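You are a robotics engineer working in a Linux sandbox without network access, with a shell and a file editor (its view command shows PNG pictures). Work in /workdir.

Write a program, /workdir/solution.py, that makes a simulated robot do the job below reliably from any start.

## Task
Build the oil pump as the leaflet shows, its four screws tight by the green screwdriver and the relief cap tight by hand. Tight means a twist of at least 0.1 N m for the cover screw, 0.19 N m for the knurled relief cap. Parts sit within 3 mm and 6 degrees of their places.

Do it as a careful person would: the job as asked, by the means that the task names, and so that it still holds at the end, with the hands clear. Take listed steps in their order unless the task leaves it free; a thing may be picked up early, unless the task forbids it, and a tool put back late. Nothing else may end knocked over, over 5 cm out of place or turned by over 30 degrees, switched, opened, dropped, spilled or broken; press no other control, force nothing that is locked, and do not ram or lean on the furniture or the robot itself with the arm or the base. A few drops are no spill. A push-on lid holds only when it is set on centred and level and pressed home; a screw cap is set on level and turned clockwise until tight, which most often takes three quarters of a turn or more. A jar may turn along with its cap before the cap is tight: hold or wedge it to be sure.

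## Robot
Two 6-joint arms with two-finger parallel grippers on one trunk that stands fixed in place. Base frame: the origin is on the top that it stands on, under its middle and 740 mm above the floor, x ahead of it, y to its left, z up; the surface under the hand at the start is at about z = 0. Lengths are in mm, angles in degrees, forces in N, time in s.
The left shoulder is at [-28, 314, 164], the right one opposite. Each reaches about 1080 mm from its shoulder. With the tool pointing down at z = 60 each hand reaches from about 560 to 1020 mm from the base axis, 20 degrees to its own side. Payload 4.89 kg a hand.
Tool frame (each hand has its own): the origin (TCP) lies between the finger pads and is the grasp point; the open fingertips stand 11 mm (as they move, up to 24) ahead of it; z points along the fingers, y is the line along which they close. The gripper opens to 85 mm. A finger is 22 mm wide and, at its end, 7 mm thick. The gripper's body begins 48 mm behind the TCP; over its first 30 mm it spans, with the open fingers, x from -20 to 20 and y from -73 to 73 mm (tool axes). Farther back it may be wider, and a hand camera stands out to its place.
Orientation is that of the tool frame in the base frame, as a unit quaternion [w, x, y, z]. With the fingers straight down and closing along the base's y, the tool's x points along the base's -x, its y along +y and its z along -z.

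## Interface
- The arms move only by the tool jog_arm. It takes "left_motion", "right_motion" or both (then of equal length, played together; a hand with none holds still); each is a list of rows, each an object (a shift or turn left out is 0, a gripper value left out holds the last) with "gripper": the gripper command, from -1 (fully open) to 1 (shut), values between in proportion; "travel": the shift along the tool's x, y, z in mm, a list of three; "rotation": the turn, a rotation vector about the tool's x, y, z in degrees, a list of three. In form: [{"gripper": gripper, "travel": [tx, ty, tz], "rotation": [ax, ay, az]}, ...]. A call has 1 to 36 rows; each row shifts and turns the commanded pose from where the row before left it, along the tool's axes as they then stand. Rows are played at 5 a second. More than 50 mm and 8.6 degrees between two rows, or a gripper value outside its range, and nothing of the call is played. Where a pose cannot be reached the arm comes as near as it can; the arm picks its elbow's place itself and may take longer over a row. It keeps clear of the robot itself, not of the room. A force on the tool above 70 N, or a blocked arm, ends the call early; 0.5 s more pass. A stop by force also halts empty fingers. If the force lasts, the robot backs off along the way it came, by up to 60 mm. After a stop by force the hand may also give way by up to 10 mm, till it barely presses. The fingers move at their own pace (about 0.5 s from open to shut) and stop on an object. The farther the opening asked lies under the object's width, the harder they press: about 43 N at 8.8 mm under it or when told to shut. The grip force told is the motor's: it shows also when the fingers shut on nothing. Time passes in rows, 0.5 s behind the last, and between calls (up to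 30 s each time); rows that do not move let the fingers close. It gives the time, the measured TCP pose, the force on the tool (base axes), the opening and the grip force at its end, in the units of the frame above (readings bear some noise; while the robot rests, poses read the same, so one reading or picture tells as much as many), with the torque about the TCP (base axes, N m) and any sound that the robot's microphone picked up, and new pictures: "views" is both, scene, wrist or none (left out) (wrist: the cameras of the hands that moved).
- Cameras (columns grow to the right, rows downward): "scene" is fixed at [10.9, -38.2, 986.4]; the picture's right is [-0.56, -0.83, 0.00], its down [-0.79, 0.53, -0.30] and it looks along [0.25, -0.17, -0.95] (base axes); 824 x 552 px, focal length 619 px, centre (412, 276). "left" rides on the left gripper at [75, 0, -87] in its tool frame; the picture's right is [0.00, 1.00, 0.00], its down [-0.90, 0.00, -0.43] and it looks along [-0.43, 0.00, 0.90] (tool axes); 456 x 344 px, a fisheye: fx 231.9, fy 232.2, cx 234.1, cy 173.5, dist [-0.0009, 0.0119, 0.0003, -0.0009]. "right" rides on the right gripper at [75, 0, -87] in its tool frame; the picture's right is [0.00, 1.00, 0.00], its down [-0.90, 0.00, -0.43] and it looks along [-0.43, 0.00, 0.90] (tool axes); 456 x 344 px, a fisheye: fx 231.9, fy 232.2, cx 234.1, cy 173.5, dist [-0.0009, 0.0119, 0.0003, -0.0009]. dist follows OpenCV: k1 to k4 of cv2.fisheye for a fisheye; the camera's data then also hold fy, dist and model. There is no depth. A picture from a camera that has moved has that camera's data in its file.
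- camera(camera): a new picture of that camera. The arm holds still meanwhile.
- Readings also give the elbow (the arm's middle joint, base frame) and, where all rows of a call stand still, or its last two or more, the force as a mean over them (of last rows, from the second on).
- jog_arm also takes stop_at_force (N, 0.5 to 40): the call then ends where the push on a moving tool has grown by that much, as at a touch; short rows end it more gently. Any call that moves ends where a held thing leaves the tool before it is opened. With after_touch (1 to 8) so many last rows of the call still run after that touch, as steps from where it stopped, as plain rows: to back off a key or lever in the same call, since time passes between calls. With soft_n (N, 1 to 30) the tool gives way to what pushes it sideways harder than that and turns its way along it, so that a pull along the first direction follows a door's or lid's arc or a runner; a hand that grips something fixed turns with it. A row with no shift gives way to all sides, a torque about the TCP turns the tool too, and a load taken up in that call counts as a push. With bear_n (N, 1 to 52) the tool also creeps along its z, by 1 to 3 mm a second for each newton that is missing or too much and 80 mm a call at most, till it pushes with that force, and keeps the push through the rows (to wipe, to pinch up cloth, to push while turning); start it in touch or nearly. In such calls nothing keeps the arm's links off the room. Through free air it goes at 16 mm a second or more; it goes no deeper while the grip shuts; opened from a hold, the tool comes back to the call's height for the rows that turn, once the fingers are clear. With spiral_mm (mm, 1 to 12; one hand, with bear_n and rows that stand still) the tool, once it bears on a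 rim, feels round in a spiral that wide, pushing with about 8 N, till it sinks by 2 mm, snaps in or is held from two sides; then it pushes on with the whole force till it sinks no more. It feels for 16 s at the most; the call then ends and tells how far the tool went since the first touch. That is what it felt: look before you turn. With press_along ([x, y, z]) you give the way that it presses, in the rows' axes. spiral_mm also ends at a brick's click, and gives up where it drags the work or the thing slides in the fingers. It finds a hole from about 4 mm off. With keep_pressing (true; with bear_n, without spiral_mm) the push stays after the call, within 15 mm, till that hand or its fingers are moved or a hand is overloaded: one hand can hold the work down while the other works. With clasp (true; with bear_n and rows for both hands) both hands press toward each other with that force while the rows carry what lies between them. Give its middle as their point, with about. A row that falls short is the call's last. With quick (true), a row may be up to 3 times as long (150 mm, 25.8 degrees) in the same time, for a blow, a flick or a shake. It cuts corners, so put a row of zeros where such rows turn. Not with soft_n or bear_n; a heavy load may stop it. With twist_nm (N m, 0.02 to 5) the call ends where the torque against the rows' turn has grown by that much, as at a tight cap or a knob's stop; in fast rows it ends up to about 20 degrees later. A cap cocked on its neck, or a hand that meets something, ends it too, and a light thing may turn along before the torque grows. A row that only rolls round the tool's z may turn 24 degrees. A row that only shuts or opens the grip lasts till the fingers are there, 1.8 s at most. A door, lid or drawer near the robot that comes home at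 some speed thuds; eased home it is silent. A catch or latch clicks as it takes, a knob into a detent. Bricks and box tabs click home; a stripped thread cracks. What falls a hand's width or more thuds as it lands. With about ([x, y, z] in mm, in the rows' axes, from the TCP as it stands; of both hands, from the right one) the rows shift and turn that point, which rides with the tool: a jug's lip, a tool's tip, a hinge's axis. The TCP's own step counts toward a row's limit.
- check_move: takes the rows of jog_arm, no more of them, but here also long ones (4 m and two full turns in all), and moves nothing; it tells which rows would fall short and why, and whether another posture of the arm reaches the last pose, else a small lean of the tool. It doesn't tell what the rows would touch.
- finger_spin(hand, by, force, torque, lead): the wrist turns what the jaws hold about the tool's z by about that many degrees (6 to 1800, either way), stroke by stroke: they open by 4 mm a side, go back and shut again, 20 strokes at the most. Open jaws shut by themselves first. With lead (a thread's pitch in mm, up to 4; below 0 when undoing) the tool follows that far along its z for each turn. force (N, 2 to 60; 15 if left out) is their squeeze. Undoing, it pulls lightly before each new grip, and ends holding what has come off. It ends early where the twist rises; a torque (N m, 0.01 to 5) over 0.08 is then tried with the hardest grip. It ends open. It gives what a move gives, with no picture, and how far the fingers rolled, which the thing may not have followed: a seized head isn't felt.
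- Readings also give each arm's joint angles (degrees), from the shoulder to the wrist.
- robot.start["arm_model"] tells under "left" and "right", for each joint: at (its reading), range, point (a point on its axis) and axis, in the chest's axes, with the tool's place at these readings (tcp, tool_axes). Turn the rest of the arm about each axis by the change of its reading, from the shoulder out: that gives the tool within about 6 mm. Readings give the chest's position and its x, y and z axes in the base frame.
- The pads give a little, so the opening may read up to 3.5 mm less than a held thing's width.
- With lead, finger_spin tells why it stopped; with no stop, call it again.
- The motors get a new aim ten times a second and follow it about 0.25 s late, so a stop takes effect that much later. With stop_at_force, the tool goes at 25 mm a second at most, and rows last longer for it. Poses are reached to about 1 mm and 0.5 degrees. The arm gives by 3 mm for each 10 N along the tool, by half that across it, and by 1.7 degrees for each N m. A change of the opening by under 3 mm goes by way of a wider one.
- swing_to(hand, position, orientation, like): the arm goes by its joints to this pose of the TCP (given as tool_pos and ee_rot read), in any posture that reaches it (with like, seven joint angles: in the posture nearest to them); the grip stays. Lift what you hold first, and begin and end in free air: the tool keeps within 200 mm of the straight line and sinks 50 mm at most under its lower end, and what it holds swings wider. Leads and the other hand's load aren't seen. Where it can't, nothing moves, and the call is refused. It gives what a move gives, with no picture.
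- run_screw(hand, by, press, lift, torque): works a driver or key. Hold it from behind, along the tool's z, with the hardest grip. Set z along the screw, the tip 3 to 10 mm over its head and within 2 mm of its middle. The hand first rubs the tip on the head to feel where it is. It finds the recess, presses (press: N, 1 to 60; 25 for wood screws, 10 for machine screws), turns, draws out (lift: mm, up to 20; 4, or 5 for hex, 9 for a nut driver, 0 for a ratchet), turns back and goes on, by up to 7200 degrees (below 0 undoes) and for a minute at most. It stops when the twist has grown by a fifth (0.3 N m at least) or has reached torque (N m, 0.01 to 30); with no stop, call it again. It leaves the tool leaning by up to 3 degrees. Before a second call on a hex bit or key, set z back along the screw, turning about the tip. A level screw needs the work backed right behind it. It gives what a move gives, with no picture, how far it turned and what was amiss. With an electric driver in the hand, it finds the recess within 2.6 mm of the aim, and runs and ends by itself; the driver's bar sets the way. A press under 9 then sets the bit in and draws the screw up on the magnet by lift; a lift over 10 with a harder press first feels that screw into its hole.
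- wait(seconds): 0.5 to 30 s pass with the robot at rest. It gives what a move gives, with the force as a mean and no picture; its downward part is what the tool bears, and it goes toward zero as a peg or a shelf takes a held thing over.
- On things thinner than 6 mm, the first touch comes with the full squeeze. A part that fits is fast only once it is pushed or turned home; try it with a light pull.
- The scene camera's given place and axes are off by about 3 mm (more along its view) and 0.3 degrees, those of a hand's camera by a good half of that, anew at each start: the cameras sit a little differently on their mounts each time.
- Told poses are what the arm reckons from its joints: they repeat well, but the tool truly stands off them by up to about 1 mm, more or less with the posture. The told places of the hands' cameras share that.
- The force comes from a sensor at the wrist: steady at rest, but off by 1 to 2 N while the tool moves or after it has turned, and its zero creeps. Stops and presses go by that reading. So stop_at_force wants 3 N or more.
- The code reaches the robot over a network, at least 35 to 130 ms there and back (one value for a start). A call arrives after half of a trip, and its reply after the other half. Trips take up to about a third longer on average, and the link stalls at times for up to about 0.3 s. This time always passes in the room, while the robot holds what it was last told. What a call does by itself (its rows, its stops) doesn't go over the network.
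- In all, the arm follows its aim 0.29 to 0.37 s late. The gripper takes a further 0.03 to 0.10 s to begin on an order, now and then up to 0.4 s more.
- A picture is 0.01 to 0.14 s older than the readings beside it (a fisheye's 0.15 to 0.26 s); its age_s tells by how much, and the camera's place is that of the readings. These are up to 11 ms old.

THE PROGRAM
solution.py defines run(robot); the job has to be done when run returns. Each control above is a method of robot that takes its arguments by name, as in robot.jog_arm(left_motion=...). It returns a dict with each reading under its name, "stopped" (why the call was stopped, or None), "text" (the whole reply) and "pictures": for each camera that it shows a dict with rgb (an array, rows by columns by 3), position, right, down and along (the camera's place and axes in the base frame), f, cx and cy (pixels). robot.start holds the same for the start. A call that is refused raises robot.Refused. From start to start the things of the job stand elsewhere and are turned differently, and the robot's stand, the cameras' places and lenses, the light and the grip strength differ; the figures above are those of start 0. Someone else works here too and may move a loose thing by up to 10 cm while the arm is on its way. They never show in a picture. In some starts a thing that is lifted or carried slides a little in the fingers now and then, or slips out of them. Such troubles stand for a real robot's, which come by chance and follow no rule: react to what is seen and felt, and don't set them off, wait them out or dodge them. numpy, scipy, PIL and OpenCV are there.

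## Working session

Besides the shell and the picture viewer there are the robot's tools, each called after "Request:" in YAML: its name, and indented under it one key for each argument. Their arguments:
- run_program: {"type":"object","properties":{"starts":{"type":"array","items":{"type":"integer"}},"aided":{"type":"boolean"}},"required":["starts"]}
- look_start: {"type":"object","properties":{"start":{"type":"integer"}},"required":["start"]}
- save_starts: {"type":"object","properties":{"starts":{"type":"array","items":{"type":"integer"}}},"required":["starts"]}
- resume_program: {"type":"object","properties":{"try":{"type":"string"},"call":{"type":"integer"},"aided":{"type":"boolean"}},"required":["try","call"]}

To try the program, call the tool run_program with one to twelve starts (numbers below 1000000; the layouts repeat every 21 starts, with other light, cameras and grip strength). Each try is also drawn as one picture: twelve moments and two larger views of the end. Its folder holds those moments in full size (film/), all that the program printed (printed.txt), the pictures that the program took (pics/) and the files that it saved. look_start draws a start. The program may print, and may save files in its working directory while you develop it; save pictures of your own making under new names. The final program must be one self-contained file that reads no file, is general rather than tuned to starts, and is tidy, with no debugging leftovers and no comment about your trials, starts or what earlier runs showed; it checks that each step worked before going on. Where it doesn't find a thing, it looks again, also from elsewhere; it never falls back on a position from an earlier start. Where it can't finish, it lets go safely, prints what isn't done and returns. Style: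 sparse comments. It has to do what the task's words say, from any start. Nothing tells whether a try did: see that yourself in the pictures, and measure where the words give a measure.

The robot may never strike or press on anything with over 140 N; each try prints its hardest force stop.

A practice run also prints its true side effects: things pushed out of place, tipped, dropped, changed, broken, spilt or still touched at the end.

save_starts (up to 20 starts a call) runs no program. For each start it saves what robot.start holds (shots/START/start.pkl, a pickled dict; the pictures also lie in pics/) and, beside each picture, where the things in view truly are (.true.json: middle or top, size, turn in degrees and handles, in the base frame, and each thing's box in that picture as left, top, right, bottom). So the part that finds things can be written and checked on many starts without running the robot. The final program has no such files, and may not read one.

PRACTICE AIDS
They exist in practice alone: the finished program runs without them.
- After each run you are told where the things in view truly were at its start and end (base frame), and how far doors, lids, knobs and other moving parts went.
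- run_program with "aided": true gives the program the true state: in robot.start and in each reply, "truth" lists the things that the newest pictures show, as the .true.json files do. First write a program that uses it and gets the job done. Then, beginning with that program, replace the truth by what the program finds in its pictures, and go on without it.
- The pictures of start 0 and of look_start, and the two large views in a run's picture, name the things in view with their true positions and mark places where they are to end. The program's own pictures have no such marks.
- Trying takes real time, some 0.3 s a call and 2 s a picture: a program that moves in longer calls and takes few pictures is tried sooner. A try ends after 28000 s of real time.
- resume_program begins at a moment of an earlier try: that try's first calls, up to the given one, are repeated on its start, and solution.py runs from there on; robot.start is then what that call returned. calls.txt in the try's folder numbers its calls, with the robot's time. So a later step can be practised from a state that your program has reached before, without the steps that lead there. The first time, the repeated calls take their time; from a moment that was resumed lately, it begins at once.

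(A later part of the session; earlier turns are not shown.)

```bash
cd /workdir; cat src/10_geom.py src/20_shapes.py src/30_arm.py
```

```text
"""Builds the gear oil pump of the leaflet with two arms, guided by the hand cameras and by touch."""
import collections
import copy
import functools
import itertools

import cv2
import numpy as np
from scipy import ndimage
from scipy.spatial.distance import cdist
from scipy.spatial.transform import Rotation

X, Y, Z = np.eye(3)
HANDS = ("right", "left")
OTHER = {"right": "left", "left": "right"}


class Setback(Exception):
    """A step did not work out; it may be tried again."""


# ---------------------------------------------------------------- poses

def pose(p=(0, 0, 0), R=np.eye(3)):
    T = np.eye(4)
    T[:3, :3], T[:3, 3] = R, p
    return T


def shift(x=0.0, y=0.0, z=0.0):
    return pose((x, y, z))


def turn(axis, degrees=1.0):
    return pose(R=Rotation.from_rotvec(np.asarray(axis, float) * degrees, degrees=True).as_matrix())


def inv(T):
    return np.linalg.inv(T)


def carry(T, points):
    return np.asarray(points, float) @ T[:3, :3].T + T[:3, 3]


def rotvec(R):
    return Rotation.from_matrix(R[:3, :3]).as_rotvec(degrees=True)


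def norm(v):
    return np.linalg.norm(v, axis=-1)


def unit(v):
    return v / np.maximum(norm(v), 1e-9)[..., None]


def dot(a, b):
    return (a * b).sum(-1)


def angle(a, b):
    return np.degrees(np.arccos(np.clip(dot(unit(a), unit(b)), -1, 1)))


def heading(v):
    return np.degrees(np.arctan2(v[1], v[0]))


def wrap(degrees, period=360.0):
    return (degrees + period / 2) % period - period / 2


def between(A, B, t):
    return pose(A[:3, 3] + t * (B[:3, 3] - A[:3, 3]), (A @ turn(rotvec(inv(A) @ B), t))[:3, :3])


def aligned(axis, p=(0, 0, 0)):
    """The pose at p whose z lies along axis, by the least turn."""
    about = np.cross(Z, axis)
    return pose(p) @ turn(unit(about) if norm(about) > 1e-6 else X, angle(Z, axis))


DOWN = turn(Y, 180)


# ---------------------------------------------------------------- shapes

def rod(radius, z0, z1, x=0.0, y=0.0):
    return [x, y, (z0 + z1) / 2, radius, radius, (z1 - z0) / 2, radius]


def slab(half_x, half_y, z0, z1, x=0.0, y=0.0, corner=4.0):
    return [x, y, (z0 + z1) / 2, half_x, half_y, (z1 - z0) / 2, corner]


# Each part stands on its origin, the way up that it is built in.
SHAPES = {
    "dowel": [rod(4, 0, 41)],
    "housing": [slab(29, 54, 0, 18)],
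    "drive": [rod(6, 0, 11), rod(19, 11, 28), rod(6, 28, 67)],
    "idler": [rod(6, 0, 11), rod(19, 11, 28), rod(6, 28, 51)],
    "cover": [slab(29, 54, 0, 12)],
    "bush": [rod(9, 0, 11), rod(12.7, 11, 20)],
    "screw": [rod(3, 0, 36), rod(5.5, 36, 40)],
    "piston": [rod(7, 0, 22)],
    "spring": [rod(6.5, 0, 26)],
    "cap": [rod(16, 0, 38)],
    "driver": [rod(3, 0, 13), rod(3, 13, 102), rod(12.5, 102, 127), rod(16, 127, 186), rod(14, 186, 204)],
    "base": [slab(29, 54, 7, 28), slab(45.5, 99, 0, 7, -6, -23), slab(7.7, 14, 7, 20, y=-66, corner=0),
             rod(15, 7, 39, y=-92), rod(11, 39, 52, y=-92), slab(7.5, 5, 14, 25, -22, -92, 0)]
            + [rod(6, 7, 10, x, y) for x in (-42, 30.5) for y in (-112.7, 66.3)],
    "gear rack": [slab(60, 66, 0, 16, -10, 180)],
    "pin rack": [slab(55, 75, 0, 12, -10, -230)] + [rod(6.5, 12, 22, 20, -173 - 38 * i) for i in range(4)],
    "neighbour": [slab(72, 38.5, 0, 16, 5, 390), rod(28, 16, 100, 37, 390), rod(15, 16, 62, -38, 390),
                  slab(70, 62, 0, 40, 5, 525), rod(40, 40, 132, 15, 525), slab(130, 300, 0, 90, 20, 900)],
    "leaflet": [slab(80, 211, 0, 298, 79, corner=0)],
    "trunk": [rod(52, 0, 90), slab(80, 28, 85, 112, -8)],
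    "pole": [rod(17, 0, 850)],
}

SCREW_SEATS = [(20, 43), (-20, -43), (-20, 43), (20, -43)]


def bores(z, gear, dowel, screw):
    return ([rod(gear, z, z, y=y) for y in (-16, 16)] + [rod(dowel, z, z, y=y) for y in (-45, 45)]
            + [rod(screw, z, z, x, y) for x, y in SCREW_SEATS])


HOLES = {
    "base": bores(28, 6, 3.9, 2.8) + [rod(7.6, 52, 52, y=-92)],
    "housing": bores(18, 19.8, 4.3, 3.4), "cover": bores(12, 9.1, 4.1, 3.1), "bush": [rod(6.4, 20, 20)],
    "gear rack": [rod(r, 16, 16, x, y) for r, x in ((9.8, -42), (6.8, 22)) for y in (144, 216)],
    "pin rack": [rod(r, 12, 12, -40, -173 - 38 * i) for i, r in enumerate((4.7, 4.7, 7.7, 7.2))],
}


class Thing:
    def __init__(self, kind, T, solids=None):
        self.kind, self.T = kind, T
        self.solids = np.array(solids or SHAPES[kind], float)
        self.low = (self.solids[:, :3] - self.solids[:, 3:6]).min(0)
        self.high = (self.solids[:, :3] + self.solids[:, 3:6]).max(0)
        self.length = self.high[2]
        self.radius = norm(self.high - self.low) / 2
        self.volume = 7 * self.solids[:, 3:6].prod(1).sum()
        self.built = False

    @property
    def middle(self):
        return carry(self.T, (self.low + self.high) / 2)

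    @property
    def axis(self):
        return self.T[:3, 2]

    def distance(self, points):
        """Signed distance of points from the surface."""
        local = (points - self.T[:3, 3]) @ self.T[:3, :3]
        s = self.solids
        d = np.abs(local[..., None, :] - s[:, :3]) - s[:, 3:6]
        dx, dy = d[..., 0] + s[:, 6], d[..., 1] + s[:, 6]
        flat = np.hypot(np.maximum(dx, 0), np.maximum(dy, 0)) + np.minimum(np.maximum(dx, dy), 0) - s[:, 6]
        up = d[..., 2]
        return (np.hypot(np.maximum(flat, 0), np.maximum(up, 0)) + np.minimum(np.maximum(flat, up), 0)).min(-1)

    def skin(self, step=8.0):
        """Points on the side walls, in the thing's own frame."""
        rings = []
        for s in self.solids:
            outline = rim(s, step)[0]
            for z in np.linspace(-s[5], s[5], int(2 * s[5] / step) + 2):
                rings.append(outline + (s[2] + z) * Z)
        return np.vstack(rings)


def rim(solid, step):
    """Points and outward normals round a solid's cross-section, at height 0."""
    x, y, _, hx, hy, _, r = solid
    points, normals = [], []
    corners = np.array([[1, 1, 0], [-1, 1, 0], [-1, -1, 0], [1, -1, 0]]) * [hx - r, hy - r, 0]
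    for i in range(4):
        n = max(int(r * np.pi / 2 / step + 0.5), 1 if hx > r else 3)
        for a in (i + (np.arange(n) + 0.5) / n) * np.pi / 2:
            normals.append([np.cos(a), np.sin(a), 0])
            points.append(corners[i] + r * np.array(normals[-1]))
        side = corners[(i + 1) % 4] - corners[i]
        n = int(norm(side) / step + 0.5)
        for t in (np.arange(n) + 0.5) / max(n, 1):
            normals.append(np.cross(unit(side), Z))
            points.append(corners[i] + t * side + r * normals[-1])
    return np.array(points) + [x, y, 0], np.array(normals)


def ends(solid, step=4.0, grow=0.0):
    """The lower and the upper rim of a solid."""
    solid = np.add(solid, [0, 0, 0, grow, grow, 0, max(grow, -solid[6])])
    return np.array([rim(solid, step)[0] + (solid[2] + side * solid[5]) * Z for side in (-1, 1)])


# ---------------------------------------------------------------- arms

MIRROR = {"right": np.array([1.0, 1, 1]), "left": np.array([1.0, -1, 1])}
SHOULDER = np.array([60.0, -420, 163.9])
UPPER, FORE, SIDE, WRIST, TOOL = 425.0, 392.0, 134.0, 100.0, 242.0
JOINT_LOW = np.array([-165.0, -92, 12, -62, 15, -171])
JOINT_HIGH = np.array([165.0, 108, 155.5, 269, 165, 171])
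CAMERA = np.array([75.0, 0, -87])
GAZE = unit(np.array([-0.43, 0, 0.903]))


def links(hand, q):
    """Tool poses, and the links as capsules (start, end, radius), for rows of joint angles."""
    q = np.radians(np.atleast_2d(q))
    ahead = np.stack([np.cos(q[:, 0]), np.sin(q[:, 0]), 0 * q[:, 0]], -1)
    side = np.cross(Z, ahead)
    lift, bend, pitch, swing, roll = (q[:, i, None] for i in range(1, 6))
    upper = np.sin(lift) * ahead + np.cos(lift) * Z
    fore = np.sin(lift + bend) * ahead + np.cos(lift + bend) * Z
    out = np.cos(lift + bend - pitch) * ahead - np.sin(lift + bend - pitch) * Z
    z = np.sin(swing) * np.cross(side, out) + np.cos(swing) * side
    x = -out * np.cos(roll) - np.cross(z, out) * np.sin(roll)
    S = SHOULDER + 0 * ahead
    E = S + UPPER * upper
    V = E + FORE * fore
    W = V + SIDE * side + WRIST * out
    m = MIRROR[hand]
    capsules = [(S - 164 * Z, S - 100 * Z, 76), (S - 100 * Z, S + 20 * Z, 60),
                (S + 38 * side, S + 158 * side, 60), (S + 138 * side, E + 138 * side, 50),
                (E + 27 * side, E + 147 * side, 58), (E + 7 * side, V + 7 * side, 40),
                (V - 13 * side, V + 127 * side, 41), (W - 110 * out, W + 10 * out, 41),
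                (W - 20 * z, W + 90 * z, 40)]
    T = np.tile(np.eye(4), (len(q), 1, 1))
    T[:, :3] = np.stack([x * m, np.cross(z * m, x * m), z * m, (W + TOOL * z) * m], -1)
    return T, [(a * m, b * m, r) for a, b, r in capsules]


def joints(hand, T):
    """Joint angles for tool poses; NaN where out of reach."""
    T = np.reshape(T, (-1, 4, 4))
    x, z, p = (T[:, :3, i] * MIRROR[hand] for i in (0, 2, 3))
    W = p - TOOL * z - SHOULDER
    radius = np.hypot(W[:, 0], W[:, 1])
    with np.errstate(invalid="ignore"):
        pan = np.arctan2(W[:, 1], W[:, 0]) - np.arcsin(SIDE / np.where(radius > 150, radius, np.nan))
        ahead = np.stack([np.cos(pan), np.sin(pan), 0 * pan], -1)
        side = np.cross(Z, ahead)
        out = unit(np.cross(z, side))
        u, v = dot(W - WRIST * out, ahead), (W - WRIST * out)[:, 2]
        bend = np.arccos((u * u + v * v - UPPER ** 2 - FORE ** 2) / (2 * UPPER * FORE))
        lift = np.arctan2(u, v) - np.arctan2(FORE * np.sin(bend), UPPER + FORE * np.cos(bend))
        pitch = lift + bend - np.arctan2(-out[:, 2], dot(out, ahead))
        roll = np.arctan2(-dot(x, np.cross(z, out)), -dot(x, out))
        q = np.degrees(np.stack([pan, lift, bend, pitch, np.arccos(dot(z, side)), roll], -1))
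        middle = (JOINT_LOW + JOINT_HIGH) / 2
        q = wrap(q - middle) + middle
        q[~((q >= JOINT_LOW) & (q <= JOINT_HIGH)).all(1)] = np.nan
    return q


def fingertip(gap):
    """How far the fingertips stand ahead of the TCP."""
    return np.sqrt(57.15 ** 2 - (gap / 2 - 5.4) ** 2) - 32.5


def gripper_balls(gap):
    """The gripper as rows of x, y, z, radius and wanted margin, in the tool frame."""
    tip, y = fingertip(gap), gap / 2
    finger = [(x, y + 3.7, tip - z, 3.7, 0) for x in (-7.3, 0, 7.3) for z in (3.7, 10, 17.5, 25, 33)]
    finger += [(x, y + t, tip - 0.5, 0.3, 0) for x in (-10.3, 10.3) for t in (0.5, 7)]
    finger += [(x, y + 9.5, tip - z, 4, 0) for x in (-4, 4) for z in (11, 18, 25, 33)]
    knuckle = np.array([58 + gap * 0.1, -66 - gap * 0.27])
    heel, inner = np.array([y + 26, tip - 50]), np.array([y + 8, tip - 45])
    for x in (-9, 9):
        finger += [(x, *p, 8, 1) for p in np.linspace(heel, knuckle, 5)]
        finger += [(x, *(heel + inner) / 2, 8, 1)]
        finger += [(x * 1.3, *p, 8, 1) for p in np.linspace(inner, (13, -81), 5)[:4]]
    body = [(0, s, -68, 21, 2) for s in (-14, 14)] + [(0, s, -86, 22, 2) for s in (-24, 24)]
    body += [(0, 0, z, 40, 3) for z in (-118, -140)]
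    body += [(-40, s, z, 16, 3) for s in (-10, 10) for z in (-93, -110, -127)]
    body += [(83, 0, -100, 26, 3), (52, 0, -117, 14, 3)]
    finger = np.array(finger)
    return np.vstack([finger, finger * [1, -1, 1, 1, 1], body])


def link_balls(capsules):
    counts = (0, 0, 3, 9, 3, 11, 4, 4, 4)
    centres = [a + t * (b - a) for (a, b, _), n in zip(capsules, counts) for t in np.linspace(0, 1, n)]
    radii = [r for (_, _, r), n in zip(capsules, counts) for _ in range(n)]
    return np.stack(centres, 1), np.array(radii, float)


def capsule_distance(points, capsules):
    nearest = np.inf
    for a, b, r in capsules:
        a, ab = a[:, None], (b - a)[:, None]
        t = np.clip(dot(points - a, ab) / dot(ab, ab), 0, 1)
        nearest = np.minimum(nearest, norm(points - a - t[..., None] * ab) - r)
    return nearest
```

```bash
cd /workdir; cat src/40_robot.py src/45_grasp.py
```

```text
# ---------------------------------------------------------------- moving

STAGE_WALL, STAGE_BACK = -391.0, 425.0
CRUISE = 72.0
SWEEP = np.array([1, 1, 1, 0.55, 0.55, 0.35])
POLE = Thing("pole", shift(-5, 8, 110) @ turn(Y, -13.7))
PARKS = {
    "left": [(-10, -15, 105, 90, 90, 0), (-50, -15, 105, 90, 90, 0), (-10, -25, 75, 50, 90, 0)],
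    "right": [(pan, lift, bend, lift + bend, 90, 0) for lift, bend in ((-22, 95), (-20, 55), (0, 35))
              for pan in range(-150, 151, 15)],
}


def height(T, balls):
    """How high the lowest of the balls stands, for each tool pose."""
    return (T[..., 2, :3] @ balls[:, :3].T - balls[:, 3]).min(-1) + T[..., 2, 3]


class Rig:
    """The robot in its room: what stands where, and collision-free motion."""

    def __init__(self, robot):
        self.robot = robot
        self.read(robot.start)
        self.aim = {h: self.tool(h) for h in HANDS}
        self.opening = dict.fromkeys(HANDS, 85.0)
        self.load = dict.fromkeys(HANDS)
        self.things = [Thing("trunk", pose()), POLE]
        self.station = None
        self.flops = []
        self.driver_home = None
        self.meeting = None
        self.balked = {h: [] for h in HANDS}
        self.mount = {h: pose() for h in HANDS}
        self.random = np.random.default_rng(0)

    def read(self, reply):
        self.now = reply
        return reply

    def work(self, hand, reply):
        """Takes in the reply to a call in which the hand has moved by itself."""
        self.read(reply)
        self.aim[hand] = self.tool(hand)
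        if self.load[hand] is None:
            self.opening[hand] = self.gap(hand)
        return reply

    def tool(self, hand):
        w, x, y, z = self.now[hand + "_ee_rot"]
        return pose(self.now[hand + "_tool_pos"], Rotation.from_quat([x, y, z, w]).as_matrix())

    def q(self, hand):
        return np.delete(np.array(self.now[hand + "_joint angles"], float), 2)

    def gap(self, hand):
        return self.now[hand + "_finger_gap"]

    def force(self, hand):
        return np.array(self.now[hand + "_wrist_force"], float)

    def torque(self, hand):
        return np.array(self.now[hand + "_ft_torque"], float)

    def hand_balls(self, hand, gap=None, load=True):
        """The gripper and its load; load is a (thing, pose in the tool) pair, or True for the present one."""
        balls = gripper_balls(self.gap(hand) if gap is None else gap)
        load = self.load[hand] if load is True else load
        if load:
            skin = carry(load[1], load[0].skin(10))
            balls = np.vstack([balls, np.c_[skin, np.zeros((len(skin), 2))]])
        return balls

    def room_distance(self, points, skip=(), reach=110.0):
        p = carry(inv(self.station), points)
        d = np.minimum(p[..., 2], np.minimum(p[..., 1] - STAGE_WALL, STAGE_BACK - p[..., 0]))
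        held = [load[0] for load in self.load.values() if load]
        for thing in self.things:
            if thing not in skip and thing not in held:
                local = carry(inv(thing.T), points)
                near = ((local > thing.low - reach) & (local < thing.high + reach)).all(-1)
                d[near] = np.minimum(d[near], thing.distance(points[near]))
        return d

    def clearance(self, hand, q, balls, skip=(), other="now"):
        """Spare room (mm) per posture. other: the other arm's joints, "now", or None for its foot alone."""
        q = np.atleast_2d(q)
        spare = np.full(len(q), -99.0)
        valid = np.flatnonzero(np.isfinite(q).all(1))
        for part in np.array_split(valid, len(valid) // 300 + 1) if len(valid) else ():
            T, capsules = links(hand, q[part])
            grip = balls[:, :3] @ T[:, :3, :3].transpose(0, 2, 1) + T[:, None, :3, 3]
            arm, radii = link_balls(capsules)
            worst = [(self.room_distance(grip, skip, 65) - balls[:, 3] - balls[:, 4]).min(1),
                     (self.room_distance(arm, skip, 100) - radii - 12).min(1),
                     (capsule_distance(grip, capsules[:4] + capsules[5:6]) - balls[:, 3] - 9 - 6.5 * balls[:, 4]).min(1),
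                     (capsule_distance(grip, capsules[1:3]) - balls[:, 3] - 26).min(1),
                     (capsule_distance(arm[:, -12:], capsules[:4]) - radii[-12:] - 9).min(1),
                     POLE.distance(capsules[5][0]) - 100,
                     3 * (norm((T[:, :3, 3] - TOOL * T[:, :3, 2] - SHOULDER * MIRROR[hand])[:, :2]) - 146)]
            points = np.concatenate([grip, arm], 1)
            sizes = np.r_[balls[:, 3], radii]
            berth = sizes + np.r_[20 + 6 * balls[:, 4], 39 + 0 * radii]
            mate = OTHER[hand]
            mate_T, mate_links = links(mate, self.q(mate) if other is None or isinstance(other, str) else other)
            worst.append((capsule_distance(points, mate_links[:2 if other is None else None]) - berth).min(1))
            if other is not None:
                held = self.hand_balls(mate)
                spots, reach = carry(mate_T[0], held[:, :3]), np.where(held[:, 3] > 0, held[:, 3] + 30, 12)
                near = norm(points - mate_T[0, :3, 3]) < 280
                d = np.full(near.shape, 150.0)
                d[near] = (cdist(points[near], spots) - reach).min(1)
                worst.append((d - sizes).min(1))
            worst += [(norm(q[part] - bad) - 7) * 3 for bad in self.balked[hand]]
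            spare[part] = np.min(worst, 0)
        return spare

    def route(self, hand, goal, tries, margin):
        """Joint-space waypoints to goal, found by growing a tree from either end, or None."""
        start, balls = self.q(hand), self.hand_balls(hand)
        ends = links(hand, [start, goal])[0]
        ends_spare, ends_height = self.clearance(hand, [start, goal], balls), height(ends, balls)

        def advance(a, b):
            q = np.linspace(a, b, int(np.abs((b - a) * SWEEP).max() / 1.2) + 2)
            T = links(hand, q)[0]
            away = norm(T[:, None, :3, 3] - ends[:, :3, 3])
            free = height(T, balls) >= np.minimum(CRUISE, (ends_height - 3 + 0.2 * away).min(1))
            need = np.minimum(margin, (np.minimum(ends_spare, margin) - 1.5 + 0.06 * away).min(1))
            for part in np.array_split(np.arange(len(q)), len(q) // 16 + 1):
                free[part] &= self.clearance(hand, q[part], balls) >= need[part]
                if not free[part].all():
                    return q[max(free.argmin() - 3, 0)]
            return b

        def grow(tree, q):
            node = min(tree, key=lambda way: norm((way[-1] - q) * SWEEP))
            end = advance(node[-1], q)
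            if end is q or norm(end - node[-1]) > 3:
                node = node + [end]
                tree.append(node)
            return node

        if advance(start, goal) is goal:
            return [start, goal]
        trees = [[[start]], [[goal]]]
        for attempt in range(tries):
            side = attempt % 2
            stray = self.random.uniform(0.1, min(0.3 + attempt / 40, 2)) * self.random.normal(0, [30, 14, 18, 15, 14, 40])
            stray[3] += stray[1] + stray[2]
            mix = np.clip(self.random.uniform(-0.4, 1.4, 3), 0, 1)[[0, 1, 1, 1, 2, 2]]
            q = np.clip(start + mix * (goal - start) + stray, JOINT_LOW, JOINT_HIGH)
            if attempt < 14:
                q = joints(hand, shift(z=60 * (attempt // 2 + 1)) @ ends[side])[0]
            if np.isfinite(q).all():
                half = grow(trees[side], q)
                rest = grow(trees[1 - side], half[-1])
                if rest[-1] is half[-1]:
                    path = (half + rest[-2::-1])[::1 - 2 * side]
                    for i in itertools.takewhile(lambda i: i < len(path) - 2, itertools.count()):
                        far = (k for k in range(len(path) - 1, i + 1, -1) if advance(path[i], path[k]) is path[k])
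                        del path[i + 1:next(far, i + 1)]
                    return path
        return None

    def play(self, hand, poses, opening=None, **options):
        """Runs through tool poses, a row each."""
        if opening is not None:
            self.opening[hand] = float(np.clip(opening, 0, 85))
        rows, at = [], self.aim[hand]
        for T in poses:
            start, whole = at, inv(at) @ T
            n = int(max(norm(whole[:3, 3]) / 48, norm(rotvec(whole)) / 8.3)) + 1
            for to in (between(start, T, (i + 1) / n) for i in range(n)):
                step, at = inv(at) @ to, to
                rows.append({"gripper": 1 - self.opening[hand] / 42.5,
                             "travel": step[:3, 3].tolist(), "rotation": rotvec(step).tolist()})
        for i in range(0, len(rows), 36):
            reply = self.read(self.robot.jog_arm(**{hand + "_motion": rows[i:i + 36]}, **options))
            if reply["stopped"]:
                break
        now = self.tool(hand)
        if reply["stopped"]:
            at = now
        elif "bear_n" in options:
            at = now @ pose(np.array(options.get("press_along", Z)) * 0.3 * options["bear_n"])
        else:
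            miss = inv(at) @ now
            at = between(at, now, 1.0 if norm(miss[:3, 3]) > 3 or norm(rotvec(miss)) > 2 else 0.25)
        self.aim[hand] = at
        return reply

    def line(self, hand, T, step=40.0, **options):
        A = self.aim[hand]
        n = int(max(norm(T[:3, 3] - A[:3, 3]) / step, norm(rotvec(inv(A) @ T)) / 7)) + 1
        return self.play(hand, [between(A, T, (i + 1) / n) for i in range(n)], **options)

    def run_to(self, hand, poses, **options):
        reply = self.play(hand, poses, **options)
        if reply["stopped"]:
            raise Setback("stopped on the way: " + reply["stopped"])

    def glide(self, hand, T, step=20.0, **options):
        """A straight move that has to arrive."""
        reply = self.line(hand, T, step, **options)
        if reply["stopped"] or not self.reached(hand, T, 4):
            raise Setback("a straight move ended early: " + (reply["stopped"] or "out of reach"))

    def reached(self, hand, T, slack):
        miss = inv(self.tool(hand)) @ T
        return norm(miss[:3, 3]) < slack and norm(rotvec(miss)) < slack / 2

    def set_opening(self, hand, opening):
        return self.play(hand, [self.aim[hand]] * 2, opening)

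    def follow(self, hand, path):
        for a, b in zip(path, path[1:]):
            T = links(hand, np.linspace(a, b, 101))[0]
            turns = Rotation.from_matrix(T[:-1, :3, :3].transpose(0, 2, 1) @ T[1:, :3, :3]).magnitude()
            effort = np.maximum(norm(np.diff(T[:, :3, 3], axis=0)) / 36, np.degrees(turns) / 7.2)
            total = np.r_[0, np.cumsum(effort)]
            marks = np.interp(np.linspace(0, total[-1], int(total[-1]) + 2)[1:], total, np.linspace(0, 1, 101))
            self.run_to(hand, links(hand, a + marks[:, None] * (b - a))[0])
            if not self.reached(hand, T[-1], 8):
                self.shun(hand, b)
                return False
        return True

    def shun(self, hand, goal):
        """Remembers where the arm would not go on toward these joint angles."""
        left = np.nan_to_num(goal - self.q(hand))
        self.balked[hand].append(self.q(hand) + min(norm(left) + 3, 9) * unit(left))

    def park_for(self, hand, postures, balls, skip=()):
        """Postures of the other arm that leave room for these postures of hand, the nearest first."""
        mate = OTHER[hand]
        parks = np.array(PARKS[mate], float)
        parks = parks[self.clearance(mate, parks, self.hand_balls(mate), other=None) > 15]
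        parks = [self.q(mate)] + sorted(parks, key=lambda q: norm((q - self.q(mate))[:3]))
        alone, tight = self.clearance(hand, postures, balls, skip, None), []
        for park in parks:
            spare = self.clearance(hand, postures, balls, skip, park) + 0.5
            if (spare >= np.minimum(alone, 20)).all():
                yield park
            elif (spare >= np.minimum(alone, 0)).all():
                tight.append((spare.sum(), park))
        yield from (park for _, park in sorted(tight, key=lambda t: -t[0]))

    def way_for(self, hand, poses, skip=(), opening=20):
        """Whether the other arm can make room for these tool poses."""
        return next(self.park_for(hand, joints(hand, np.array(poses)), gripper_balls(opening), skip), None) is not None

    def travel(self, hand, goal, tries):
        for _ in range(4):
            path = self.clearance(hand, goal, self.hand_balls(hand))[0] > -6 and (
                self.route(hand, goal, tries // 3, 14) or self.route(hand, goal, tries, 6))
            if not path:
                break
            if self.follow(hand, path):
                return True
        return False

    def go(self, hand, T, then=(), skip=()):
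        """Moves through free air to T; the other arm makes way for it and for the poses that follow."""
        postures = joints(hand, np.array([T, *then]))
        if not np.isfinite(postures).all():
            raise Setback("out of reach")
        mate = OTHER[hand]
        for park in itertools.islice(self.park_for(hand, postures, self.hand_balls(hand), skip), 5):
            if norm(park - self.q(mate)) > 1 and not self.travel(mate, park, 120):
                self.park(hand)
                if not self.travel(mate, park, 300):
                    continue
            if self.travel(hand, postures[0], 250):
                return
        raise Setback("no free way")

    def park(self, hand):
        parks = np.array(PARKS[hand], float)
        parks = parks[self.clearance(hand, parks, self.hand_balls(hand)) > 15]
        return any(self.travel(hand, q, 150) for q in sorted(parks, key=lambda q: norm((q - self.q(hand))[:3]))[:3])


# ---------------------------------------------------------------- grasps

PLATES, GEARS = ("housing", "cover"), ("drive", "idler")
# Where a part can be held: width, height of upright fingertips, highest middle of a leaning grip, and cost.
HOLDS = {
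    "dowel": [(8, 22, 33, 0)], "bush": [(25, 13.5, 16, 0)], "screw": [(11, 32, 38, 0), (6, 14, 20, 6)],
    "drive": [(12, 46, 58, 0), (12, 36, 44, 3), (37, 14, 20, 7)], "idler": [(12, 35, 43, 0), (37, 14, 20, 7)],
    "piston": [(14, 12, 17, 0), (14, 6, 11, 5)], "spring": [(13, 14, 20, 0), (13, 6, 13, 5)],
    "cap": [(32, 16, 30, 0), (32, 27, 32, 2)], "housing": [(58, 4, 13, 0), (58, 10, 15, 1)],
    "cover": [(58, 3, 9, 0), (58, 7, 10, 2)], "driver": [(33, 145, 156, 0)],
}
# The same from the foot's end.
HEADSTANDS = {"bush": [(18, 11, 16, 9)], "screw": [(6, 14, 24, 9)], "cap": [(32, 16, 30, 9)],
              "drive": [(37, 42, 48, 9)], "idler": [(37, 26, 32, 9)], "driver": [(33, 40, 50, 0)]}
REVERSIBLE = ("dowel", "piston", "spring", *PLATES)
Move = collections.namedtuple("Move", "cost part hand width opening grip hold goal")


def grip_pose(width, anchor, pitch, across=0.0, bite=6.0):
    """The tool on a part's axis at anchor, leaning by pitch; the axis crosses the pads bite behind their tips."""
    return shift(z=anchor) @ turn(Y, pitch) @ DOWN @ shift(x=across, z=bite - fingertip(width))


@functools.cache
def grips(kind):
    """Groups of (cost, width, tool poses in the part's frame), the surest first."""
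    groups, over = [], shift(z=Thing(kind, pose()).length) @ DOWN
    for hold in HOLDS[kind] + HEADSTANDS.get(kind, []):
        width, tips, highest, cost = hold
        first = len(groups)
        for lean in (0, 12, 24, 36) + (() if kind in PLATES else (48, 60, 69, 77, 88)):
            s, c = np.sin(np.radians(lean)), np.cos(np.radians(lean))
            anchor, pitches = min(tips + 6 * c + 11 * s, max(highest, tips + 6 * c ** 4)), {lean, -lean}
            if kind in PLATES:
                for off in (0, 14, 28, 40):
                    poses = [shift(y=y) @ turn(Z, 90) @ grip_pose(width, anchor, p) for p in pitches for y in {off, -off}]
                    groups.append((cost + lean / 12 + off / 14, width, poses))
                if kind == "housing":
                    poses = [shift(x, y) @ turn(Z, 90) @ grip_pose(12, anchor, p)
                             for p in pitches for x in (-23, 23) for y in (-16, 16)]
                    groups.append((cost + lean / 12 + 8, 12, poses))
            else:
                groups.append((cost + lean / 12, width, [grip_pose(width, anchor, p) for p in pitches]))
                # With a corner or the edge of the pads, so that the fingers stay clear of the table.
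                for across in [8 * c ** 0.5] * (lean > 20) + [0, -6] * (lean > 40):
                    poses = [grip_pose(width, anchor, p, np.sign(p) * across, 2.5) for p in pitches]
                    groups.append((cost + lean / 12 + 1.5 + abs(across) / 20, width, poses))
        if hold not in HOLDS[kind]:
            groups[first:] = [(c, w, over @ np.array(poses)) for c, w, poses in groups[first:]]

    def fits(G, width):
        balls = gripper_balls(width + 3)
        return (Thing(kind, pose()).distance(carry(G, balls[:, :3])) > balls[:, 3]).all() or width == 12 and kind in PLATES

    groups = [(cost, width, np.array([G for G in poses if fits(G, width)])) for cost, width, poses in groups]
    return sorted((group for group in groups if len(group[2])), key=lambda group: group[0])


def spins(kind, step=15):
    return np.array([turn(Z, a) for a in range(0, 360, 180 if kind in PLATES else step)])


def raised(T, balls, level=CRUISE + 6):
    """Tool poses lifted straight up until the hand is clear of the loose parts."""
    T = np.array(T)
    T[..., 2, 3] += np.maximum(level - height(T, balls), 10)
    return T


def spare_room(rig, hand, checks, skip=()):
    """The least clearance per candidate over checks of (tool poses, balls)."""
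    spare = np.full(len(checks[0][0]), 99.0)
    for poses, balls in checks:
        alive = np.flatnonzero(spare > 0)
        if len(alive):
            q = joints(hand, poses[alive])
            travel = np.nan_to_num(np.minimum(q - JOINT_LOW, JOINT_HIGH - q) * [1, 1, 3, 1, 1, 0.5]).min(1) - 2
            q[(travel < 0) | (height(poses[alive], balls) < 0)] = np.nan
            spare[alive] = np.min([spare[alive], travel, rig.clearance(hand, q, balls, skip, None)], 0)
    return spare


def access(rig, hand, poses, width, opening, part, rise=70):
    """Clearance for coming to poses with open fingers and for lifting there with shut ones."""
    shut, wide = gripper_balls(width), gripper_balls(opening)
    back = poses @ shift(z=-35)
    checks = [(poses, wide), (poses, shut), (poses @ shift(z=-15), wide), (back, wide), (raised(back, wide), wide),
              (shift(z=25) @ poses, shut), (shift(z=rise) @ poses, shut)]
    return spare_room(rig, hand, checks, [part])


def mistrust(rig, hand, picks):
    """Extra cost for grasps that resemble ones that have failed."""
    cost = np.zeros(len(picks))
    for side, T in rig.flops:
        near = norm(picks[:, :3, 3] - T[:3, 3]) < 45
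        alike = np.exp(-np.square(picks[:, :3, :3] - T[:3, :3]).sum((1, 2)))
        cost += near * (1 + (side == hand) * (1 + 6 * alike))
    return cost


def from_above(tools, level):
    """Which tool poses point down; level asks that the fingers close horizontally."""
    return np.flatnonzero((tools[:, 2, 2] < -0.2) & ((np.abs(tools[:, 2, 1]) < 0.14) | (not level)))


def thin(part, width):
    """Whether the fingertips have to feel for the surface that the part lies on."""
    return width < 12 and angle(part.axis, Z) > 60


def plan_move(rig, part, goals, limit=99.0, step=15):
    """The surest single grasp that takes the part to one of goals, given as (cost, pose), or None."""
    best, turns, holds = None, spins(part.kind), spins(part.kind, step)
    if part.kind in REVERSIBLE:
        holds = np.vstack([holds, shift(z=part.length) @ DOWN @ holds])
    targets = np.vstack([T @ turns for _, T in goals])
    tolls = np.repeat([toll for toll, _ in goals], len(turns))
    ease = SWEEP / 400
    for cost, width, group in grips(part.kind):
        if cost > limit or best and cost >= best.cost:
            break
        for hand, grip in itertools.product(HANDS, group):
            usable, fitting = from_above(part.T @ holds @ grip, not upright(part)), from_above(targets @ grip, True)
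            picks, puts = part.T @ holds[usable] @ grip, targets[fitting] @ grip
            for spare, penalty in ((16, 0), (9, 1), (6, 3)) if len(picks) and len(puts) else ():
                take = access(rig, hand, shift(z=1.5 * thin(part, width)) @ picks, width, width + spare, part, CRUISE + 6)
                if take.max() > (2.5 if spare == 16 else 0.8):
                    break
            else:
                continue
            put = access(rig, hand, shift(z=1.5 * thin(part, width)) @ puts, width, width + 7, part)
            if put.max() > 0.3:
                q = joints(hand, picks)
                first = 3 / (1 + np.abs(take)) + norm((q - rig.q(hand)) * ease) + mistrust(rig, hand, picks)
                first = np.where(take > 0.8, first, 999)
                way = norm((joints(hand, puts) - q[first.argmin()]) * ease)
                second = np.where(put > 0.3, 2 / (1 + np.abs(put)) + way + tolls[fitting], 999)
                total = cost + penalty + first.min() + second.min() + 0.3 * (hand == "left")
                ends = picks[first.argmin()], puts[second.argmin()]
                if (best is None or total < best.cost) and all(
                        rig.way_for(hand, [T, shift(z=70) @ T], [part], width + spare) for T in ends):
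                    hold, goal = holds[usable[first.argmin()]], targets[fitting[second.argmin()]]
                    best = Move(total, part, hand, width, width + spare, grip, hold, goal)
    return best


def cheapest(moves):
    return min(filter(None, moves), key=lambda move: move.cost, default=None)
```

```bash
cd /workdir; cat src/55_look.py src/60_handle.py
```

```text
# ---------------------------------------------------------------- looking

SIGHT = carry(turn(Y, 7), GAZE)
LOOK_TURNS = np.array([turn(Z, yaw) @ DOWN @ turn(Y, pitch) @ turn(X, lean) for yaw in range(0, 360, 30)
                       for pitch, lean in ((0, 0), (-15, 0), (15, 0), (-30, 0), (0, -25), (0, 25), (15, -40), (15, 40))])


def snap(rig, hand):
    rig.read(rig.robot.wait(seconds=0.5))
    return View(rig, rig.robot.camera(camera=hand)["pictures"][hand], hand)


def sees(view, point, reach):
    around = view.project(point + 14 * np.vstack([np.eye(3), -np.eye(3)]))
    to = view.eye - point
    return norm(to) < reach and angle(to, Z) < 52 and view.sample(view.free.astype(np.float32), around).min() > 0.9


def novelty(directions, known):
    """By how many degrees each direction differs from the nearest known one."""
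    return angle(directions[:, None], np.array([-Z, *known])).min(1)


def look(rig, point, distance, known=(), hands=HANDS):
    """A picture of point from a side that is not yet known, or None."""
    tools = LOOK_TURNS.copy()
    backs = -tools[:, :3, :3] @ SIGHT
    tools[:, :3, 3] = point + distance * backs - tools[:, :3, :3] @ CAMERA
    sight = point + np.linspace(0.2, 0.85, 9)[:, None] * distance * backs[:, None]
    fresh = novelty(backs, known)
    usable = (fresh > 17) & (rig.room_distance(sight).min(1) > 8) & (height(tools, gripper_balls(85)) > CRUISE)
    options = []
    for rank, hand in enumerate(hands):
        q = joints(hand, tools)
        good = usable & (spare_room(rig, hand, [(tools, rig.hand_balls(hand))]) > 8)
        for i in np.flatnonzero(good):
            capsules = links(hand, q[i])[1] + links(OTHER[hand], rig.q(OTHER[hand]))[1][:2]
            if capsule_distance(sight[i][None], capsules).min() > 15:
                travel = norm((q[i] - rig.q(hand)) * SWEEP)
                slant = abs(angle(backs[i], Z) - 28)
                options.append((min(fresh[i], 45) - 0.08 * travel - 0.6 * slant - 22 * rank, hand, tools[i]))
    for _, hand, T in sorted(options, key=lambda option: -option[0])[:3]:
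        try:
            if rig.load[hand] is None and rig.opening[hand] < 85:
                rig.go(hand, T)
                if rig.clearance(hand, rig.q(hand), gripper_balls(85))[0] > 5:
                    rig.set_opening(hand, 85)
            else:
                rig.go(hand, T)
            return snap(rig, hand)
        except Setback:
            continue
    return None


def look_round(rig, point, distance, count, views=(), hands=HANDS):
    """Adds to views until count of them show point from different sides."""
    views, known = list(views), []
    for view in views:
        if sees(view, point, 1.45 * distance) and novelty((view.eye - point)[None], known)[0] > 22:
            known.append(view.eye - point)
    while len(known) < count:
        view = look(rig, point, distance, known, hands) or look(rig, point, 1.35 * distance, known, hands)
        if view is None:
            break
        views.append(view)
        known.append(view.eye - point)
    return views


def survey_views(rig):
    views = []
    for i, y in enumerate(np.linspace(-345, 290, 7)):
        for x in np.linspace(-190, 190, 4)[::1 - i % 2 * 2]:
            point = carry(rig.station, [x, y, 20])
            if min(norm((point - SHOULDER * m)[:2]) for m in MIRROR.values()) > 95 and norm(point[:2]) > 75:
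                views = look_round(rig, point, 255, 3, views)
    return views


# ---------------------------------------------------------------- keeping track of the parts

MAT_CORNERS = np.array([(-290.0, -385), (290, 420)])


def missing(rig, kind):
    return sum(t.kind == kind for t in rig.things) < COUNTS[kind]


def survey(rig):
    """Looks over the whole mat and finds the loose parts afresh."""
    views = survey_views(rig)
    leaflet = next(t for t in rig.things if t.kind == "leaflet")
    leaflet.T = place_leaflet(rig, views)
    for view in views:
        view.backdrop = None
    stale = loose(rig)
    rig.things = [t for t in rig.things if t not in stale]
    discover(rig, views, *(MAT_CORNERS + rig.station[:2, 3]))


def search(rig, point, reach):
    """Finds afresh whatever lies within reach of point."""
    low, high = MAT_CORNERS + rig.station[:2, 3]
    centre, views = np.r_[point[:2], 20], []
    offsets = [(0, 0, 0)] if reach < 70 else [(x, y, 0) for x, y in ((1, 1), (1, -1), (-1, -1), (-1, 1))]
    for spot in centre + 0.5 * reach * np.array(offsets):
        spot[:2] = np.clip(spot[:2], low + 40, high - 40)
        views = look_round(rig, spot, 180 + 0.5 * reach, 3, views)
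    stale = [t for t in loose(rig) if np.abs(t.middle - centre)[:2].max() < reach]
    rig.things = [t for t in rig.things if t not in stale]
    discover(rig, views, np.maximum(centre[:2] - reach - 5, low), np.minimum(centre[:2] + reach + 5, high))


def recover(rig, part, point, reaches=(45, 130)):
    """Looks in widening circles for a part that is not where it should be."""
    rig.things = [t for t in rig.things if t is not part]
    for reach in reaches:
        search(rig, point, reach)
        if not missing(rig, part.kind):
            return
    survey(rig)


def known(rig, kind):
    """The loose parts of a kind; if none is known, they are looked for."""
    if not any(t.kind == kind for t in loose(rig)):
        survey(rig)
    parts = [t for t in loose(rig) if t.kind == kind]
    if not parts:
        raise Setback(f"no {kind} is to be seen")
    return parts


def still_there(rig, view, part):
    """Whether the view shows the part where it was; if so, its place is bettered."""
    others = [t for t in loose(rig) if t is not part]
    seen = match(rig, [view], part.kind, part.middle, 2.5, pose(R=part.T[:3, :3])[None], [lowest(part)], others)
    if seen.quality < 0.3 * part.quality - 0.1:
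        return False
    yaw = 0.01 if upright(part) and part.kind not in PLATES else 1
    fit_edges(part, [view], [0.7, 0.7, 0.01, 0.01, 0.01, yaw], others + fixed(rig))
    return True


# ---------------------------------------------------------------- taking and putting

def withdraw(rig, hand, back=35):
    """Takes an empty hand out along its fingers, and a full one straight up."""
    balls, T = rig.hand_balls(hand), rig.aim[hand]
    if height(T, balls) < 100:
        out = T if rig.load[hand] else T @ shift(z=-back)
        rig.line(hand, out, 12)
        rig.glide(hand, raised(out, balls), 15)


def sink(rig, hand, T, step, force=6):
    """A guarded move to T that makes up for how far the tool stands beside its aim."""
    off = (rig.aim[hand] - rig.tool(hand))[:3, 3] * [1, 1, 0]
    touch = rig.line(hand, pose(off) @ T, step, stop_at_force=force)["stopped"]
    if not touch and not rig.reached(hand, T, 5):
        rig.shun(hand, joints(hand, T)[0])
        raise Setback("the arm holds back")
    return touch


def holding(rig, hand):
    return rig.gap(hand) > 3.0


def carried(rig, hand):
    """The hand's load, at the place where it is now."""
    part, held = rig.load[hand]
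    part.T = rig.tool(hand) @ held
    return part


def grasp(rig, hand, part, grip, width):
    """Shuts the fingers on the part, which they bring into their middle plane."""
    rig.set_opening(hand, 0)
    if not width - 4.5 < rig.gap(hand) < width + 3:
        raise Setback(f"the fingers did not shut on the {part.kind}")
    off = inv(rig.tool(hand)) @ part.T @ grip
    rig.load[hand] = part, shift(off[0, 3], 0, off[2, 3]) @ turn(Y, rotvec(off)[1]) @ inv(grip)


def take(rig, move):
    hand, part = move.hand, move.part
    pick = part.T @ move.hold @ move.grip
    rig.flops.append((hand, pick))
    rig.set_opening(hand, min(rig.opening[hand], move.opening))
    rig.go(hand, raised(pick @ shift(z=-35), gripper_balls(move.opening)), [pick @ shift(z=-35), pick], [part])
    rig.set_opening(hand, move.opening)
    if not still_there(rig, snap(rig, hand), part) and rig.now["time"] > part.found + 30:
        rig.flops.pop()
        recover(rig, part, part.middle)
        raise Setback(f"the {part.kind} is not where it was")
    part.T = part.T @ move.hold
    pick = part.T @ move.grip
    try:
        feeling = thin(part, move.width)
        if sink(rig, hand, pick @ shift(z=-35), 10, 8) or sink(rig, hand, pick @ shift(z=-4 * feeling), 4, 8):
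            raise Setback(f"the fingers met something beside the {part.kind}")
        if feeling and sink(rig, hand, shift(z=-2) @ pick, 0.5, 3.5):
            rig.line(hand, shift(z=0.7) @ rig.tool(hand))
        grasp(rig, hand, part, move.grip, move.width)
    except Setback:
        rig.set_opening(hand, move.opening)
        withdraw(rig, hand)
        recover(rig, part, part.middle)
        raise
    withdraw(rig, hand)
    rig.flops.pop()


def release(rig, hand, width):
    rig.line(hand, rig.tool(hand), 2)
    carried(rig, hand)
    rig.load[hand] = None
    rig.set_opening(hand, width + 7)
    withdraw(rig, hand)


def fingers(rig, hand):
    tip, y = fingertip(rig.gap(hand)), rig.gap(hand) / 2
    return Thing("fingers", rig.tool(hand), [slab(11, 4, tip - 40, tip, 0, side * (y + 4), 0) for side in (-1, 1)]
                 + [slab(20, 70, -90, tip - 40 - 22), *(slab(14, 14, -60, tip - 38, 0, s * (y + 17)) for s in (-1, 1))])


def unmasked(view):
    view = copy.copy(view)
    view.free = np.ones(view.shape, bool)
    return view


def hover(rig, hand, goal):
    """Carries the load to above goal; gives a picture from there."""
    T = goal @ inv(rig.load[hand][1])
    rig.go(hand, raised(T, rig.hand_balls(hand), 100), [T], [t for t in rig.things if t.built or t.kind == "base"])
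    view = snap(rig, hand)
    if not holding(rig, hand):
        raise Setback("the load has slipped out")
    part = carried(rig, hand)
    if part.kind != "driver":
        fit_edges(part, [unmasked(view)], [0.7, 0.2, 0.3, 0.1, 0.2, 0.1], [fingers(rig, hand)], rig.tool(hand))
        rig.load[hand] = part, inv(rig.tool(hand)) @ part.T
    return view


def set_down(rig, hand, goal):
    hover(rig, hand, goal)
    part, held = rig.load[hand]
    T = goal @ inv(held)
    if not sink(rig, hand, shift(z=12) @ T, 5):
        sink(rig, hand, shift(z=-4) @ T, 1.0, 4)
    if not holding(rig, hand):
        raise Setback("the load has slipped out")
    release(rig, hand, rig.gap(hand))
    recover(rig, part, part.middle, (max(45, 0.6 * part.radius), 130))


def free_spots(rig, part):
    """Places on the mat with room round them, apart from each other, the nearest and roomiest first."""
    spots = carry(rig.station, lattice((-190, -300), (150, 260), 20, 12).reshape(-1, 3))
    room = np.min([t.distance(spots) for t in rig.things if t is not part], 0) - part.high[:2].max()
    feet = np.min([norm((spots - SHOULDER * m)[:, :2]) for m in MIRROR.values()], 0) - 110
    cost = norm(spots - part.middle) / 300 + 25 / np.clip(room, 1, 80) + 100 * ((room < 25) | (feet < 60))
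    cost += 60 / np.clip(np.minimum(rig.room_distance(spots + 188 * Z, reach=200), feet), 10, 200)
    chosen = []
    for i in np.argsort(cost):
        if cost[i] < 50 and all(norm(spots[i] - spots[j]) > 50 for j in chosen):
            chosen.append(i)
    return [(cost[i], pose(spots[i] * [1, 1, 0])) for i in chosen]


def resting(part, spot, attitude):
    """The part's pose with its middle over spot, lying on the mat in that attitude."""
    model = Thing(part.kind, pose(R=attitude[:3, :3]))
    return spot @ shift(*-model.middle[:2], -lowest(model)) @ model.T


def restings(kind):
    """The attitudes in which a part may be put down, as (cost, attitude)."""
    usual, *lying = attitudes(kind)
    groups = [usual] + (lying[2:] if kind in GEARS else lying[:1])
    return [(max(5 * i - 4, 0), T) for i, group in enumerate(groups) for T in group[::3 if kind == "driver" else 2]]


def free_places(rig, part, ways, count, distance=0):
    """Poses with room round them, as (cost, pose), on count spots of the mat that are that far away if possible."""
    low, high = MAT_CORNERS + rig.station[:2, 3]
    spine, found = np.linspace(0, part.length, 9)[:, None] * Z, []
    for cost, spot in sorted(free_spots(rig, part), key=lambda spot: norm((spot[1][:3, 3] - part.middle)[:2]) < distance):
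        places = np.array([resting(part, spot, T) for _, T in ways])
        points = np.array([carry(T, spine) for T in places])
        room = [t.distance(points) for t in rig.things if t is not part]
        room += [norm((points - SHOULDER * m)[..., :2]) - 80 for m in MIRROR.values()]
        room.append(np.minimum(points[..., :2] - low, high - points[..., :2]).min(-1))
        good = np.flatnonzero(np.min(room, (0, 2)) > part.high[:2].max() + 8)
        if len(good):
            found.append([(cost + ways[i][0], places[i]) for i in good])
        if len(found) == count:
            break
    return sum(found, [])


def plan_standing(rig, part, goals):
    """A move that stands the part on a free spot from which it can be taken to goals."""
    spots, was = [], part.T
    for cost, T in free_spots(rig, part)[:14]:
        part.T = T
        onward = len(spots) < 5 and plan_move(rig, part, goals, 5.1)
        if onward:
            spots.append((cost + onward.cost, T))
    part.T = was
    return plan_move(rig, part, spots) if spots else None


def regrasp_costs(rig, part, places):
    """What the surest grasp would cost with the part at each of the places."""
    if part.kind == "driver":
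        return np.where(access(rig, "right", places @ HANDLE_GRIP, 33, 50, part, CRUISE + 6) > 3, 0, 20)
    costs = np.full(len(places), 10.0)
    for cost, width, group in itertools.takewhile(lambda group: group[0] < 7, grips(part.kind)):
        for hand, grip in itertools.product(HANDS, group):
            picks = (shift(z=1.5 * (width < 12)) @ places[:, None] @ spins(part.kind, 90) @ grip).reshape(-1, 4, 4)
            rows = from_above(picks, True)
            rows = rows[costs[rows * len(places) // len(picks)] > cost]
            if len(rows):
                costs[rows[access(rig, hand, picks[rows], width, width + 9, part) > 1.2] * len(places) // len(picks)] = cost
    return costs


def plan_laying(rig, part, distance=60):
    """A move that gets the part out into the open, that far away at least, standing or lying."""
    goals = free_places(rig, part, restings(part.kind), 8 if part.kind == "driver" else 3, distance)
    if not goals:
        return None
    tolls, places = zip(*goals)
    return plan_move(rig, part, list(zip(tolls + regrasp_costs(rig, part, np.array(places)), places)), step=5)


def plan_clearing(rig, part):
    """A move that takes a neighbour out of the way."""
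    near = [t for t in loose(rig) if t is not part and t.kind != "driver" and gap_to(part, [t]) < 70]
    for other in sorted(near, key=lambda t: gap_to(part, [t]))[:3]:
        move = plan_laying(rig, other, 170)
        if move:
            return move
    return None


def put_aside(rig, hand):
    """Sets the load down on the mat: standing, lying, or else in the attitude in which it is held."""
    part, held = carried(rig, hand), rig.load[hand][1]
    width = rig.gap(hand)
    as_held = [(20, turn(Z, a) @ part.T) for a in range(0, 360, 30)]
    places = sorted(free_places(rig, part, restings(part.kind) + as_held, 12), key=lambda place: place[0])
    for _, T in places:
        targets = T @ spins(part.kind)
        targets = targets[from_above(targets @ inv(held), True)]
        spare = access(rig, hand, shift(z=width < 12) @ targets @ inv(held), width, width + 7, part) if len(targets) else [0]
        if max(spare) > 0.3:
            return set_down(rig, hand, targets[np.argmax(spare)])
    raise Setback(f"no room to put the {part.kind} down")


def tidy_up(rig):
    """After a setback: sets down any part in the hands, and looks for whatever has fallen."""
    fallen = []
    for hand in HANDS:
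        if rig.load[hand] and not holding(rig, hand):
            fallen.append(carried(rig, hand))
            rig.load[hand] = None
            rig.things = [t for t in rig.things if t not in fallen]
        withdraw(rig, hand)
        if rig.load[hand] and not wielded(rig, hand):
            put_aside(rig, hand)
    for part in fallen:
        recover(rig, part, part.middle, (130,))
```

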